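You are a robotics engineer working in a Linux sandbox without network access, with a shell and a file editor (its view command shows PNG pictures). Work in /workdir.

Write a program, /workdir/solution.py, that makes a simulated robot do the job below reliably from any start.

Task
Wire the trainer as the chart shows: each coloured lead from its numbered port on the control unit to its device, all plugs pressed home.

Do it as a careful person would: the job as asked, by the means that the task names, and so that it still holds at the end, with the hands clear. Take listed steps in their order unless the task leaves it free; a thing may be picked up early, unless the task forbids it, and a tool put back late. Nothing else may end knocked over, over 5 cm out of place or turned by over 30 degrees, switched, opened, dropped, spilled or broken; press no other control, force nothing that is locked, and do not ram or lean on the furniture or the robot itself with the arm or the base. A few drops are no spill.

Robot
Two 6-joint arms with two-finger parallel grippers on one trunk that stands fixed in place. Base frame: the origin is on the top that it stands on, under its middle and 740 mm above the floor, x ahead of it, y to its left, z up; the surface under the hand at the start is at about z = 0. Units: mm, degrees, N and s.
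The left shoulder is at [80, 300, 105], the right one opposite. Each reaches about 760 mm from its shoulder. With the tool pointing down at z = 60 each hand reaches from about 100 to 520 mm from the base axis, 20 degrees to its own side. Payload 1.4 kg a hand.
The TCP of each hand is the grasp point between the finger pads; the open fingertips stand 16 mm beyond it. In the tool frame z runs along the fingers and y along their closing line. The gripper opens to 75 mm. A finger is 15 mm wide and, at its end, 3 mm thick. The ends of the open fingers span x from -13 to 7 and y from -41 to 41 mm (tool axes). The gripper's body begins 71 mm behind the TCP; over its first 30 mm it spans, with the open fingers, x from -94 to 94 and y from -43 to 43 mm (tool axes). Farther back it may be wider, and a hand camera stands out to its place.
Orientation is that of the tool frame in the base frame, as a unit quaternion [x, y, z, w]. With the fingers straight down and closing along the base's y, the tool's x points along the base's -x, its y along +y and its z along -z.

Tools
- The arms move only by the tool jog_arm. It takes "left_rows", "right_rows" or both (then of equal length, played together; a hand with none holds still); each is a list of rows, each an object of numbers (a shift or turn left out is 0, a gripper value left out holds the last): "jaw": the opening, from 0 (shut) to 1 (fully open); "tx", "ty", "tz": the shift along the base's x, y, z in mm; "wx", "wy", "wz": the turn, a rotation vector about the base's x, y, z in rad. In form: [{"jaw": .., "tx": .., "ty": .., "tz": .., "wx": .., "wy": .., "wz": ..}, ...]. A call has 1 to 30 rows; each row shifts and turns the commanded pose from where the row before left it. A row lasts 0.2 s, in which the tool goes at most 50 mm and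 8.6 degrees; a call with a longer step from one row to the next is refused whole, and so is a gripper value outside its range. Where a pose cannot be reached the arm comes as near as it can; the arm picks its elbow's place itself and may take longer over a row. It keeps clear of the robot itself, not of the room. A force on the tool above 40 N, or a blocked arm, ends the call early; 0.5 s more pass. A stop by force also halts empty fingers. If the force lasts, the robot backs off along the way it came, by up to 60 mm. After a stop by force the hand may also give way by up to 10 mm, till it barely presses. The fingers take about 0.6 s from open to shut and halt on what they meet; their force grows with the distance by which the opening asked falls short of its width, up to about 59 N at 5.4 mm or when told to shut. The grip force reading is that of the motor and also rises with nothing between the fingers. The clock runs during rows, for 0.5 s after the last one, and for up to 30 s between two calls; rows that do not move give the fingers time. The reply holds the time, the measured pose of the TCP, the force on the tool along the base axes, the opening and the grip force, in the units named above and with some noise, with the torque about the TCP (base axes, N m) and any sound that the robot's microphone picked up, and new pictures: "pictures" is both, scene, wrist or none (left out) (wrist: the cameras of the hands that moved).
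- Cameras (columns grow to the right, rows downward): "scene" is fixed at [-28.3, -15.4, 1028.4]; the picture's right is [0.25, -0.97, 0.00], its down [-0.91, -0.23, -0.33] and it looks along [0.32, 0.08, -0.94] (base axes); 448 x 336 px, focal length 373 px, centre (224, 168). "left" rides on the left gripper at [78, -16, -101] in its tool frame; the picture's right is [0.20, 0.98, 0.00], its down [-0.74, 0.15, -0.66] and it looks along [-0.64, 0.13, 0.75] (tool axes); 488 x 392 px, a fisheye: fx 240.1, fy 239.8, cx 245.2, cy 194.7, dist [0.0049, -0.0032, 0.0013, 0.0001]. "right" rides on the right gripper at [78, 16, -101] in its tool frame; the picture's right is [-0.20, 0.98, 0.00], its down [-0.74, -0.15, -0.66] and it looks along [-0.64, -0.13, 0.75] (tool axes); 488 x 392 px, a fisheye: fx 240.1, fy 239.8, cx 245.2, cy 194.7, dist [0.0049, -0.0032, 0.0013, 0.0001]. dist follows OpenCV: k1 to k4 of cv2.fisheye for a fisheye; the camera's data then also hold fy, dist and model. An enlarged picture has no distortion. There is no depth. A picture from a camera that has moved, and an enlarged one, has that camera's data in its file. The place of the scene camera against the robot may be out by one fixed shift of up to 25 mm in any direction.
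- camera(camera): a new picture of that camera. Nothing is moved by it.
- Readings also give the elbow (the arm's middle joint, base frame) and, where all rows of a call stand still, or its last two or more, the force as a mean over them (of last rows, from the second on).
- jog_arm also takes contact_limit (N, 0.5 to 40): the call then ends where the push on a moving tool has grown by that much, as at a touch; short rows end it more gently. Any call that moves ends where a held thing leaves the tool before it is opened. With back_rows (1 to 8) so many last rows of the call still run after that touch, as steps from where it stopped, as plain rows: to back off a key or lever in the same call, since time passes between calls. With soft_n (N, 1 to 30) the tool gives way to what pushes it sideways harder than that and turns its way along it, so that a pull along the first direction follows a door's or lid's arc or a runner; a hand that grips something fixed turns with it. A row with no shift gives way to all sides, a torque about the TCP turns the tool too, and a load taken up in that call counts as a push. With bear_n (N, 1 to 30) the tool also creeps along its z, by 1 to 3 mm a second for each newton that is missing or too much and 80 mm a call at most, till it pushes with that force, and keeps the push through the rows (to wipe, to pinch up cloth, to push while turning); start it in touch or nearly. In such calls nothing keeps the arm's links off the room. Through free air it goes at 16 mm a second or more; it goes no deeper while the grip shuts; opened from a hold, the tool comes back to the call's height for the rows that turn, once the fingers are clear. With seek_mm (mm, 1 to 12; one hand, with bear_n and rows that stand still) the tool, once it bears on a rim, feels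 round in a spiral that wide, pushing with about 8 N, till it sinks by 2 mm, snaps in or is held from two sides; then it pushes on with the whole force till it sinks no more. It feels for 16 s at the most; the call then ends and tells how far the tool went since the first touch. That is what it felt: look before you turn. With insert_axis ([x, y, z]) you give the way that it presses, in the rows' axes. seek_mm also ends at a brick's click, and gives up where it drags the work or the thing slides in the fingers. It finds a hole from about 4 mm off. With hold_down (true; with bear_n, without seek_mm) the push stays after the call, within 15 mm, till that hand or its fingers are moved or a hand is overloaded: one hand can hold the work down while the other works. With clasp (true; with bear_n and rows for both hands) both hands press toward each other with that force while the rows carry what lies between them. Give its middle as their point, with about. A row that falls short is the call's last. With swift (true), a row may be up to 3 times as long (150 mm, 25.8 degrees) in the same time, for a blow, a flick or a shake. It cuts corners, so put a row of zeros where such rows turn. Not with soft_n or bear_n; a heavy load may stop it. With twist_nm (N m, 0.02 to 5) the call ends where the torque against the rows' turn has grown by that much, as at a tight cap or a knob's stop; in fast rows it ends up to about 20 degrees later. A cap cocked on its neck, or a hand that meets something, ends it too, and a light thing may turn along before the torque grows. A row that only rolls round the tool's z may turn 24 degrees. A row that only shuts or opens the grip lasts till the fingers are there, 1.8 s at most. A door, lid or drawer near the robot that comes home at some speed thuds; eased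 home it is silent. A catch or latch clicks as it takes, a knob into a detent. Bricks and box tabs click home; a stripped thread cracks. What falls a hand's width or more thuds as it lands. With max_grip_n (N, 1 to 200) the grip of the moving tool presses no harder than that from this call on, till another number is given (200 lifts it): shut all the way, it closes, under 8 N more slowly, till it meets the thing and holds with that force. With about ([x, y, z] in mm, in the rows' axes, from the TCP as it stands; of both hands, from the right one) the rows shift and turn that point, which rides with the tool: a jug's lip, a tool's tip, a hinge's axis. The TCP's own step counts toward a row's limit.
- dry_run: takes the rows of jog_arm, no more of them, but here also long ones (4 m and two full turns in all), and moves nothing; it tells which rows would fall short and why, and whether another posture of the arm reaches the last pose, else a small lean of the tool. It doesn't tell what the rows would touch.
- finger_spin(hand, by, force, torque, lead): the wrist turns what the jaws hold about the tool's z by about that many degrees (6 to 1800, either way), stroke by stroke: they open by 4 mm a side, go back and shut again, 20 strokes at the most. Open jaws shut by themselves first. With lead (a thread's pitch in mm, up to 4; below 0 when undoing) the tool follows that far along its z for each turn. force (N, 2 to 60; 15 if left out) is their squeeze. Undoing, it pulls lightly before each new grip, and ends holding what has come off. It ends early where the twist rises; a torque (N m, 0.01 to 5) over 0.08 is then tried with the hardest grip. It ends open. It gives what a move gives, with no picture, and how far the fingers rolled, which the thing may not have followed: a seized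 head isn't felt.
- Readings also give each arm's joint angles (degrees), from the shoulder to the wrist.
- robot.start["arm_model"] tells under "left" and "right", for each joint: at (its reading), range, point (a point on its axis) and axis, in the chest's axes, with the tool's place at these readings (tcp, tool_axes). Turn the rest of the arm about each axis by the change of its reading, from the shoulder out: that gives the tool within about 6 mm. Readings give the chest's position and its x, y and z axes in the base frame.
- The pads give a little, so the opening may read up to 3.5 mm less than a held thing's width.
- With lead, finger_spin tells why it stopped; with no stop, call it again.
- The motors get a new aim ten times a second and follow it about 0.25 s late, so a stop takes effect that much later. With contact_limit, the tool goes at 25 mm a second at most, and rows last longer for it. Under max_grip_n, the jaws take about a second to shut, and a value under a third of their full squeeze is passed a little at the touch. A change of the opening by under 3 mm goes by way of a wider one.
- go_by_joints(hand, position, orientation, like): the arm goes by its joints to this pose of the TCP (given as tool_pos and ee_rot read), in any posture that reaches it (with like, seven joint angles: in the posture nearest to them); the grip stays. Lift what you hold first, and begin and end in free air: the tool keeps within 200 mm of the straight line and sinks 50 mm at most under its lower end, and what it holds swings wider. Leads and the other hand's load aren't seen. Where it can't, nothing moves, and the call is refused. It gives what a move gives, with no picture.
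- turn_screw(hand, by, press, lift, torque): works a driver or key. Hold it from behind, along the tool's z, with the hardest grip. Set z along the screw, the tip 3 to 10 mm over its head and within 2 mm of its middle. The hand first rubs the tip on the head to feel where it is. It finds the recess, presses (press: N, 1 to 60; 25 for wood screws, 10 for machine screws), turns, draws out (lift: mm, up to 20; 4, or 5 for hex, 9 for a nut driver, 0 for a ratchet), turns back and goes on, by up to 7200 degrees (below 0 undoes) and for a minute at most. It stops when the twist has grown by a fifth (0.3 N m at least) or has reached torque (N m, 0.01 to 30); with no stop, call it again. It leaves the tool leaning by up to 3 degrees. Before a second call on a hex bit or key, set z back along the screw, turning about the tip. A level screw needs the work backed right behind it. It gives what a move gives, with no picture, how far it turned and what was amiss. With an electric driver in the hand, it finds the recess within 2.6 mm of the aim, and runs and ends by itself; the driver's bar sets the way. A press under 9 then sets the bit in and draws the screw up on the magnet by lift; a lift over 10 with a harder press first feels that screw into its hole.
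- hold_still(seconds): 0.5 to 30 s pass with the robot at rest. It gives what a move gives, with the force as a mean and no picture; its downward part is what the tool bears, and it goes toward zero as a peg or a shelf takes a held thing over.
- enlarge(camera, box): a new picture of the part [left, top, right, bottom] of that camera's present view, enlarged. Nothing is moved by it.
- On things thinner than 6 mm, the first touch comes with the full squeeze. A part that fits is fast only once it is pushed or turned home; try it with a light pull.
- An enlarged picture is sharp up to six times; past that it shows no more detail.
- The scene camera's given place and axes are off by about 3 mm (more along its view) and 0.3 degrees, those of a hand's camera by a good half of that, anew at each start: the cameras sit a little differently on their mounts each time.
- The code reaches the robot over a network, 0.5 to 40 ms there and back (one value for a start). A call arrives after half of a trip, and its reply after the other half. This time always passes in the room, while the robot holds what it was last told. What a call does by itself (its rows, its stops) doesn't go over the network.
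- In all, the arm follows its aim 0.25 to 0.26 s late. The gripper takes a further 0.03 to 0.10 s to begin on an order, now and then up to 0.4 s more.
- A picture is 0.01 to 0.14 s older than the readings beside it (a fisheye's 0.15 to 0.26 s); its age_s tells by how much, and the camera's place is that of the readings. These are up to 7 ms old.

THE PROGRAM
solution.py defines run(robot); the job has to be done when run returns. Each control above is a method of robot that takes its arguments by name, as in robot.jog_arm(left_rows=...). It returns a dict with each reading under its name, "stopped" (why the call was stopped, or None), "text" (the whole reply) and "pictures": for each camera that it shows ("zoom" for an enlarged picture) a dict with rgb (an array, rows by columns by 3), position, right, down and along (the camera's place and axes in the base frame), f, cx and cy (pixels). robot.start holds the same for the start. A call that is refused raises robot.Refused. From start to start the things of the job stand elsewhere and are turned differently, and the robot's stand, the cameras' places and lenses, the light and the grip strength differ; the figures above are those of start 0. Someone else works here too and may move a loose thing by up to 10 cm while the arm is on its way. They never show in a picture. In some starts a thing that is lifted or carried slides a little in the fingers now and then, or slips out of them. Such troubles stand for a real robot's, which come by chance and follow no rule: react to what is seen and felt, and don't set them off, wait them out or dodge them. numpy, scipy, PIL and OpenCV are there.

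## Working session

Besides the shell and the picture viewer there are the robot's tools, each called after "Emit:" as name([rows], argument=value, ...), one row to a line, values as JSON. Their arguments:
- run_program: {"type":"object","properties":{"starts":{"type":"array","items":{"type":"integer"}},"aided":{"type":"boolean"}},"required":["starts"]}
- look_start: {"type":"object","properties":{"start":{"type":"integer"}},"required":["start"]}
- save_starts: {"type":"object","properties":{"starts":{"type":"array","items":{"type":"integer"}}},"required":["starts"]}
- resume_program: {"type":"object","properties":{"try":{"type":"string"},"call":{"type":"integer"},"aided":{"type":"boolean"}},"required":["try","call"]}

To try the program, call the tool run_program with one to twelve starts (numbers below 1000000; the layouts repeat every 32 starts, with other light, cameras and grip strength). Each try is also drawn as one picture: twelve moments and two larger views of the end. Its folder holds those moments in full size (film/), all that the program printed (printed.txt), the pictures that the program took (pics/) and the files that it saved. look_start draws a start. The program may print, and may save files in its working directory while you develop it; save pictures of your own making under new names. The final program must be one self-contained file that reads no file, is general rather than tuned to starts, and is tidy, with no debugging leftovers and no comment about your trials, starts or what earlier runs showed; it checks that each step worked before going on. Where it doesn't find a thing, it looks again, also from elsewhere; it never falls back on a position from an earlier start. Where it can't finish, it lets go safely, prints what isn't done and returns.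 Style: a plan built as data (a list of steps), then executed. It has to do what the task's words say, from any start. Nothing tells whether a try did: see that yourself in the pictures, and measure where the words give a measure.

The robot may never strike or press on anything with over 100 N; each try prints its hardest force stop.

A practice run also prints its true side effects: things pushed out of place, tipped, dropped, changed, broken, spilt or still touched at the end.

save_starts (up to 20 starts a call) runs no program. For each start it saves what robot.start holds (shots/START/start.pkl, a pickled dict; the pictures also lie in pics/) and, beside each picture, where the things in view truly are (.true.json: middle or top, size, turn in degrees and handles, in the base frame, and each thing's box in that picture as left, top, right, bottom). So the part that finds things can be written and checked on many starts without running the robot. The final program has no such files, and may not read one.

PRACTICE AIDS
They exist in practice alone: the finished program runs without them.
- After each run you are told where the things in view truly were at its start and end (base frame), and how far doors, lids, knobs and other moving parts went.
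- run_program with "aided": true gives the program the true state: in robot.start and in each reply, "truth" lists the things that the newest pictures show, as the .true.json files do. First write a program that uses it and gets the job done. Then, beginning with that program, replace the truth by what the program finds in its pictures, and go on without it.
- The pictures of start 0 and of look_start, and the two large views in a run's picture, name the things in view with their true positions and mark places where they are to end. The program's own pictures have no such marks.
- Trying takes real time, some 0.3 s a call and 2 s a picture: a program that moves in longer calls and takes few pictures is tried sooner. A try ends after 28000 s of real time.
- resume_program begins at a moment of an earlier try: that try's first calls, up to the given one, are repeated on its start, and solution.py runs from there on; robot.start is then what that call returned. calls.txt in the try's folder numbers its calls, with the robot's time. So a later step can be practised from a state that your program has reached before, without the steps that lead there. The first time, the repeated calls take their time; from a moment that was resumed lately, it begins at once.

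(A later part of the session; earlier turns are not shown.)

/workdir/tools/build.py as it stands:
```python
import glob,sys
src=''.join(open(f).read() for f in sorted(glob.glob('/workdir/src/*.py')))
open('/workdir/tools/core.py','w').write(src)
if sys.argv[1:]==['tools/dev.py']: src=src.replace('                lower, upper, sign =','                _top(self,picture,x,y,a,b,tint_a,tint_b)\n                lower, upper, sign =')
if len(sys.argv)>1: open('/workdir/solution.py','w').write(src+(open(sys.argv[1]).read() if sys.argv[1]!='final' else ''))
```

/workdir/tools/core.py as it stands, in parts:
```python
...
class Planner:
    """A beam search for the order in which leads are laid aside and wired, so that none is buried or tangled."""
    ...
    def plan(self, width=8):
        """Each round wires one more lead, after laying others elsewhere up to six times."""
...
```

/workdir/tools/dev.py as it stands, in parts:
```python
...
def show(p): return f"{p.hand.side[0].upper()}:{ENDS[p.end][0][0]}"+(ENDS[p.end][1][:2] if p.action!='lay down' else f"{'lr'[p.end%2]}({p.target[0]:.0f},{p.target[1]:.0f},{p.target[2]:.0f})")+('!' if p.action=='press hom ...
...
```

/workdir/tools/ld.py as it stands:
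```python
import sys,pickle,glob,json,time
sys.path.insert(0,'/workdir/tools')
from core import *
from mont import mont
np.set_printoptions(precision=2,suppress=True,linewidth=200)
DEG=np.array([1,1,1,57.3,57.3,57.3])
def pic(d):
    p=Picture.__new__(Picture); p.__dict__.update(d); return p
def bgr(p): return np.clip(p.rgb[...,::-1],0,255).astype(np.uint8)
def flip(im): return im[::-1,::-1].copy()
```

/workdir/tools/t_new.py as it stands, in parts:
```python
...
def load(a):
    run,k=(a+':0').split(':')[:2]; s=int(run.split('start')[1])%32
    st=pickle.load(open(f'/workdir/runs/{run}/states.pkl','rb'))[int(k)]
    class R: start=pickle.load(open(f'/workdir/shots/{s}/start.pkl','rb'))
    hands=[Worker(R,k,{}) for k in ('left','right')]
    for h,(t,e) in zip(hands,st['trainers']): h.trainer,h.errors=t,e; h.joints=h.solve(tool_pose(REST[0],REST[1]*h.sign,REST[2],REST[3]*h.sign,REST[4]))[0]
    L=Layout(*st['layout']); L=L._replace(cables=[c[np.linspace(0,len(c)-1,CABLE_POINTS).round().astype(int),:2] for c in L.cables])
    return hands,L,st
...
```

```bash
cd /workdir; cat src/f_work.py
```

```text
# ---------------------------------------------------------------- handling plugs

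TIP = np.array([BODY_LENGTH / 2 + PIN_LENGTH, 0, 0])
HOME_DEPTH, SEATED_DEPTH, SNAP_DEPTH, HOLDING_DEPTH = 9.6, 8.8, 7.0, 4.0
WORK_OPENING, HOVER = 28.0, 36.0
FLAT_WIDTH, DIAGONAL_WIDTH = 15.5, 20.6
CARRY_Z, CARRY_STRIDE, LOWEST_RELEASE, REACH_ACROSS = 150.0, 13.0, 20.0, 150.0
PLUG_BOX = list(itertools.product((-26, 15.5), (-8.5, 8.5), (-8.5, 8.5)))
JOINT_MARGINS = np.radians([(5, 5), (5, 5), (30, 5), (5, 5), (5, 5), (5, 5)])
TRAINER_BOXES = [(-8, 335, 10), (0, 100, 92), (0, 322, 71), (10, 322, 118), (100, 335, 400)]
GRIPPER_EDGES = np.array([(x, side * (WORK_OPENING / 2 + 3 + 0.3 * (16 - z)), z) for z in range(16, -72, -3)
                          for x in (0.98 * z - 21, 6) for side in (-1, 0, 1)]
                         + list(itertools.product((-94, 100), (-43, 43), (-71, -101))))

# Zones round the place of a pinch, as bounds in x, y and z.
OVER_BODY, ON_BODY = ((-17, 6), (-6, 6), (9.5,)), ((-15, 10), (-5.5, 5.5), (BODY_HALF,))
BESIDE_BODY = ((-17, 6), (8, 18), (-5.5,)), ((-17, 6), (-18, -8), (-5.5,))
ROUND_CABLE = (-12, 3), (-13, 13), (-5.5,)

# Where along the lead the fingers pinch (0 is the plug's middle), and how the tool is tilted and turned for it.
Hold = collections.namedtuple("Hold", "along tilt yaw")
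HOLDS = [Hold(along, tilt, yaw) for along in (0, -42) for tilt, yaw in ((35, 0), (0, 0), (35, 180), (0, 180))]
WORK_HOLD = HOLDS[0]


class Trouble(Exception):
    """A step has not worked. The message tells what was seen or felt."""


def grip(hold):
    """The tool's pose in the frame of the plug whose body or cable it holds."""
    ahead, height = (6, 9) if hold.along else (13, 13.5)
    return placed(hold.along, yaw=hold.yaw) @ tool_pose(-ahead * hold.tilt / WORK_HOLD.tilt, 0, height, 0, hold.tilt)


def in_socket(socket, depth=HOME_DEPTH):
    """The pose of a plug whose pin is this deep in a socket."""
    return placed(depth - TIP[0], SOCKET_Y[socket], SOCKET_Z)


def raised(pose, height):
    return shifted(pose, [0, 0, height])


def upright(plug):
    """A lying plug's pose as the fingers take it: square to the table, and following its slope as far as they can."""
    pitch = np.clip(-np.degrees(np.arcsin(plug[2, 0])), -6, 30)
    return placed(*plug[:2, 3], max(plug[2, 3], BODY_HALF), yaw_of(plug), pitch)


def on_edge(plug):
    """Whether a plug is rolled so far that it does not lie on one of its flats."""
    return abs(plug[2, 1:3]).min() > np.sin(np.radians(12))


def behind(x, by=55):
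    """Where a plug that lies at x, or is to end there, is raised or lowered."""
    return np.clip(x - by, -265, -130)


def apart(a, b):
    return np.linalg.norm(a[:2, 3] - b[:2, 3])


def room_for(tool):
    """How far the gripper stays from the trainer in this pose."""
    x, y, z = carry(tool, GRIPPER_EDGES).T
    return min(np.max([front - x, abs(y) - half, z - top], 0).min() for front, half, top in TRAINER_BOXES)


class Worker(Hand):
    """A hand that finds, takes, lays down and plugs in plugs. `held` is a held plug's pose in the tool's frame."""

    def __init__(self, robot, side, depths):
        self.held = self.hold = None
        self.depths = depths
        super().__init__(robot, side)

    def obstacles(self):
        plugs = [inverse(self.tool()) @ in_socket(socket) for socket in self.depths]
        plugs += [] if self.held is None else [self.held]
        in_front = [plug for plug in plugs if (inverse(self.mount) @ plug)[2, 3] > 30]
        return super().obstacles() + [carry(plug, PLUG_BOX) for plug in in_front]

    def can_reach(self, tool):
        joints, miss = self.joints_for(tool)
        pose = self.forward(joints)[0]
        return (miss < 1 and (np.c_[joints - self.limits[:, 0], self.limits[:, 1] - joints] > JOINT_MARGINS).all()
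                and (self.sign * carry(pose, [(0, 0, 0), (0, 0, -186)])[:, 1] > -REACH_ACROSS).all()
                and not self.off_foot(pose, 4).any())

    @functools.lru_cache(maxsize=None)
    def can_take(self, x, y, yaw, hold=WORK_HOLD):
        tool = placed(x, y, BODY_HALF, yaw) @ grip(hold)
        return room_for(tool) > 2 and self.can_reach(tool)

    @functools.lru_cache(maxsize=None)
    def can_plug_in(self, socket):
        return self.can_reach(in_socket(socket, HOME_DEPTH + 10) @ grip(WORK_HOLD))

    def view_from(self, viewpoint):
        """Goes to a pose of the base frame that is given for the left hand and mirrored for the right."""
        x, y, z, yaw, tilt = viewpoint
        joints = self.solve(tool_pose(x, self.sign * y, z, self.sign * yaw, tilt))[0]
        if abs(self.opening - WORK_OPENING) > 4:
            self.set_jaws(WORK_OPENING)
        if abs(joints - self.aim).max() > 1e-3:
            self.swing(joints)

    def move(self, *tools, **options):
        if not self.go(*tools, **options):
            raise Trouble(f"the {self.side} arm was stopped: {self.reply['stopped'] or 'out of reach'}")

    def bring(self, *plugs, **options):
        """Moves the held plug through these poses."""
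        self.move(*[plug @ inverse(self.held) for plug in plugs], **options)

    def set_jaws(self, opening):
        self.play([{"jaw": opening / FULL_OPENING}, {"tx": 0.0}])

    def camera(self):
        return self.tool() @ self.mount

    def close_up(self, pose, along=0):
        """An enlarged picture of the place of a plug, and of its cable as far as `along`."""
        point = carry(inverse(self.camera()) @ pose, (along / 2, 0, 0))
        half = int(np.clip((35 - along / 2) * self.lens.focal[0] / np.linalg.norm(point), 42, 100))
        return self.enlarge(self.lens.project(point), half, self.pictures[0].balance)

    def make_out(self, picture, colour, guess):
        """The plug that lies near `guess` in an enlarged picture: its pose, and how well it is seen."""
        camera = self.camera()
        found = [pose for rating, pose in lying_plugs(picture, camera, colour, guess[:2, 3], (80, 80)) if rating > 0.55]
        if not found:
            return guess, 0
        lying = min(found, key=lambda pose: apart(pose, guess))
        seen, share = fit_plug(picture, inverse(camera) @ lying, [3, 3, 1, 1, 1, 6])
        if share < 0.85 or tail_shows(picture, colour, seen) < 0.7:
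            sight = lying[:3, 3] - camera[:3, 3]
            starts = [shifted(lying, sight * height / sight[2]) @ placed(0, 0, 0, yaw, pitch, roll)
                      for height, pitch, roll in ((0, 0, 0), (2, 0, 45), (5, 0, 0), (9, 30, 0)) for yaw in (0, 180)]
            fits = [fit_plug(picture, inverse(camera) @ start, [4, 4, 3, 12, 10, 8]) for start in starts + [guess]]
            seen, share = max([(seen, share + 0.06)] + fits,
                              key=lambda fit: fit[1] + 0.25 * tail_shows(picture, colour, fit[0]))
        return camera @ seen, share

    def depth_in(self, socket, colour):
        """How deep a plug of this colour is seen to sit in a socket: minus infinity if it is not there."""
        picture, back = self.close_up(in_socket(socket)), inverse(self.camera())
        fits = [fit_plug(picture, back @ in_socket(socket, depth) @ placed(roll=roll), [2, 0.7, 0.7, 8, 3, 3])
                for depth in (HOME_DEPTH, 6, 2) for roll in (0, -22, 22, 45)]
        seen, share = max(fits, key=lambda fit: fit[1])
        body = cover(picture.grey.shape, picture.project(carry(seen, BODY))) > 0
        if share > 0.45 and likeness(picture, colour)[body].mean() > 0.4:
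            return carry(self.camera() @ seen, TIP)[0]
        return -np.inf

    def others_in(self, zone, picture, colour, pinch):
        """The share of a zone round the pose of a pinch in which leads of other colours show."""
        foreign = np.max([likeness(picture, other) for other in HUES if other != colour], 0) > 0.5
        corners = carry(inverse(self.camera()) @ pinch, list(itertools.product(*zone)))
        mask = cover(foreign.shape, picture.project(corners))
        return (mask * foreign).sum() / max(mask.sum(), 1)

    def squared(self, held):
        """The pose nearest to `held` that the flat fingers allow: midway between them, and only pitched."""
        nominal = inverse(grip(self.hold))
        return shifted(nominal, step_between(nominal, held) * (1, 0, 1, 0, 1, 0))

    def see_held(self):
        """Measures how the plug sits in the fingers, and gives its pose."""
        if self.opening < 10:
            self.held = None
            raise Trouble("the plug is no longer in the fingers")
        self.look(focus=self.held[:3, 3])
        picture, expected = self.pictures[1], inverse(self.mount) @ self.squared(self.held)
        roll = 45 if self.opening > FLAT_WIDTH else 0
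        seen, share = fit_plug(picture, expected, [1.5, 0.4, 1.5, 1, 3, 1], True, roll, (0.9, 0.7, 0.5, 0.4))
        if share < 0.75:
            fits = [fit_plug(picture, expected @ placed(x, 0, z), [2, 0.5, 3, 1, 6, 1], True, roll)
                    for x in (-6, 0, 6) for z in (-4, 0, 4)]
            seen, share = max([(seen, share + 0.1)] + fits, key=lambda fit: fit[1])
        if share < 0.55:
            raise Trouble("the plug cannot be made out in the fingers")
        self.held = self.mount @ seen
        return self.tool() @ self.held

    def get_over(self, colour, plug, hold):
        """Hovers over a lying plug.

        Gives its pose as seen from there, whether another lead is in the fingers' way, and the direction away from
        one that lies beside it, which is zero if none does.
        """
        for _ in range(3):
            self.move(raised(upright(plug) @ grip(hold), HOVER), stride=35.0)
            self.look()
            picture = self.close_up(plug, hold.along)
            plug, share = self.make_out(picture, colour, plug)
            if share < 0.4:
                raise Trouble(f"the {colour} plug is not where it was seen")
            tool = upright(plug) @ grip(hold)
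            if room_for(tool) < 0 or self.joints_for(tool)[1] > 1:
                break
            miss = step_between(self.tool(), tool)
            if np.linalg.norm(miss[:2]) < 11 and abs(miss[5]) < np.radians(10):
                pinch = upright(plug) @ placed(hold.along, yaw=hold.yaw)
                if hold.along:
                    return plug, self.others_in(ROUND_CABLE, picture, colour, pinch) > 0.04, np.zeros(3)
                over, left, right = (self.others_in(zone, picture, colour, pinch) for zone in (OVER_BODY, *BESIDE_BODY))
                return plug, over > 0.04, pinch[:3, 1] * (max(left, right) > 0.1) * (1 if right > left else -1)
        raise Trouble(f"the hand does not get over the {colour} plug")

    def grasp(self, plug, hold, rolled, higher=0.0):
        """Closes the fingers on a plug or its cable. A plug that is `rolled` may be taken across its edges."""
        tool = raised(plug @ grip(hold), higher)
        self.move(raised(tool, 20), tool, stride=10.0)
        self.settle(tool, 2.5)
        self.set_jaws(0)
        self.hold = hold
        self.held = self.squared(inverse(self.tool()) @ plug)
        least, most = (1, 7) if hold.along else (12.5, DIAGONAL_WIDTH if rolled else FLAT_WIDTH)
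        if not least < self.opening < most:
            width = self.opening
            self.let_go()
            raise Trouble(f"the fingers shut on {width:.1f} mm, which is not the lead alone")

    def lift(self):
        """Draws the held plug backward, out from under whatever lies on its front."""
        plug = self.tool() @ self.held
        away = shifted(plug, [min(0, -25 * plug[0, 0]), -25 * plug[1, 0], 30])
        self.bring(raised(plug, 6), away, stride=CARRY_STRIDE)
        if not self.hold.along:
            self.see_held()

    def carry_to(self, target, covered):
        """Lifts the lead over the others and lowers it behind the target, so that it is drawn and not swept.

        A lead that another covers goes low and straight, so that it does not lift that one.
        """
        start = self.tool() @ self.held
        top = min(CARRY_Z, 35 + apart(start, target) / 4 if covered else 50 + apart(start, target))
        tops = [placed(behind(pose[0, 3], by), pose[1, 3], top, yaw_of(pose))
                for pose, by in ((start, 10), (target, 5 if covered else 55))]
        for a, b in itertools.pairwise([start, *tops, raised(tops[1], min(0, 70 - top)), target]):
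            step = step_between(a, b)
            count = int(np.linalg.norm(step[:3]) / 110) + 1
            for part in range(1, count + 1):
                self.bring(shifted(a, step * part / count), stride=CARRY_STRIDE)
                if np.linalg.norm(step_between(self.tool(), self.tool(self.aim))[:3]) > 28:
                    raise Trouble("the lead is caught and holds the hand back")
                if self.opening < (0.7 if self.hold.along else 10):
                    self.held = None
                    raise Trouble("the lead has slipped out of the fingers")

    def let_go(self):
        self.glide([self.joints], 12.0, 0)
        self.set_jaws(WORK_OPENING)
        self.held = None
        self.go(raised(self.tool() @ placed(z=-12), 8), raised(self.tool() @ placed(z=-30), 25), stride=14.0)

    def lay(self, spot, covered):
        self.carry_to(raised(spot @ placed(-15), 22), covered)
        self.look()
        tool = spot @ inverse(self.held)
        self.move(raised(tool, max(LOWEST_RELEASE - tool[2, 3], 0)), stride=10.0)
        self.let_go()

    def put_back(self, plug):
        """Lays the held plug where it was taken from, or else straight below, and lets go whatever happens."""
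        now = self.tool() @ self.held
        clear = shifted(now, [min(0, -60 - now[0, 3]), 0, 0])
        height = max(now[2, 3], min(CARRY_Z, apart(now, plug)))
        way = [clear, raised(clear, height - now[2, 3]),
               raised(plug @ placed(-25), height - plug[2, 3]), raised(plug, 20)]
        self.go(*[pose @ inverse(self.held) for pose in way], stride=CARRY_STRIDE)
        tool = self.tool()
        self.go(raised(tool, min(LOWEST_RELEASE + 4 - tool[2, 3], 0)), stride=12.0)
        self.let_go()

    def leaning(self, joints, force):
        """The aim at which the arm, held at these joint angles, pushes the plug ahead with this force."""
        pose, slope = self.forward(joints)
        plug = pose @ self.held
        push = force * plug[:3, 0]
        return joints + slope.T @ np.r_[push, np.cross(carry(plug, TIP) - pose[:3, 3], push)] / STIFFNESS

    def tip_at(self, socket):
        """Where the held plug's tip is from a socket's mouth, and how far it is off the socket's axis."""
        tip = carry(self.see_held(), TIP) - (0, SOCKET_Y[socket], SOCKET_Z)
        return tip, np.linalg.norm(tip[1:])

    def start_pin(self, socket, covered):
        """Carries the held plug to a socket and sets its pin into the mouth."""
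        self.carry_to(in_socket(socket, -28), covered)
        self.see_held()
        allowance = np.zeros(3)
        for attempt in range(10):
            if room_for(in_socket(socket) @ inverse(self.held)) < 0.5:
                raise Trouble("the plug sits too far back in the fingers")
            self.bring(shifted(in_socket(socket, -14), allowance), stride=10.0)
            self.bring(shifted(in_socket(socket, -2), allowance), stride=6.0)
            tip, off = self.tip_at(socket)
            if off > 1.9:
                allowance = np.clip(allowance + (0.5 if attempt else 0.25) * ((-2, 0, 0) - tip), -6, 6)
                continue
            joints = self.joints_for(shifted(in_socket(socket, 3), allowance) @ inverse(self.held))[0]
            self.glide([self.led(joints, self.joints)], 3.0, 1)
            self.glide([self.leaning(self.aim, 4)], 6.0, 2)
            tip, off = self.tip_at(socket)
            if tip[0] > 1.0 and off < 1.3:
                return
        raise Trouble(f"the pin does not find socket {socket}")

    def press_home(self, socket):
        """Presses the held plug in, harder each time, and lets it go. Gives how deep it then sits."""
        self.sounds.discard("snap")
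        for force in (22, 27, 32):
            plug = self.tool() @ self.held
            joints = self.joints_for(plug @ placed(HOME_DEPTH - carry(plug, TIP)[0]) @ inverse(self.held))[0]
            self.glide([self.leaning(joints, force)] * 4 + [joints], 35.0, 1)
            (depth, _, _), off = self.tip_at(socket)
            if depth < 1 or off > 2.5:
                break
            if depth > (SNAP_DEPTH if "snap" in self.sounds else SEATED_DEPTH):
                self.let_go()
                return HOME_DEPTH
        if depth < HOLDING_DEPTH:
            raise Trouble(f"the plug does not go home in socket {socket}")
        self.let_go()
        return min(depth, SNAP_DEPTH)
```

```bash
cd /workdir/tools; cat > t_fb.py <<'E'
from t_new import *
for a in sys.argv[1:]:
    hands,L,st=load(a)
    U=L._replace(under=np.zeros_like(L.under),links=np.zeros_like(L.links))
    for name,l in (('plain',L),('uncov',U)):
        t0=time.time(); D=Planner(hands,l,st['setbacks'],st['detours'],st.get('busy')).plan()
        print(a,name,len(D.steps),f'{time.time()-t0:.0f}s',show(D.steps), L.places[L.loose].round(),flush=True)
E
OMP_NUM_THREADS=1 timeout 500 python3 t_fb.py 045_start67:20 045_start72:24; cd ..; cp -r src src_046; python3 tools/build.py tools/dev.py
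```

```text
045_start67:20 plain 0 5s  [[ -50.  -12.   70.]
 [-192. -115. -116.]]
045_start67:20 uncov 3 1s R:yl(-80,100) L:y2 L:yBE [[ -50.  -12.   70.]
 [-192. -115. -116.]]
045_start72:24 plain 4 7s R:yl(-80,100)(-42, 35, 0) R:yr(-205,-60)(-42, 0, 0) R:y2 L:yBE [[-142.   89.  105.]
 [-220.   -7.   55.]]
045_start72:24 uncov 4 0s R:yl(-155,200)(-42, 35, 0) R:yr(-130,60)(-42, 0, 0) R:y2 L:yBE [[-142.   89.  105.]
 [-220.   -7.   55.]]
```

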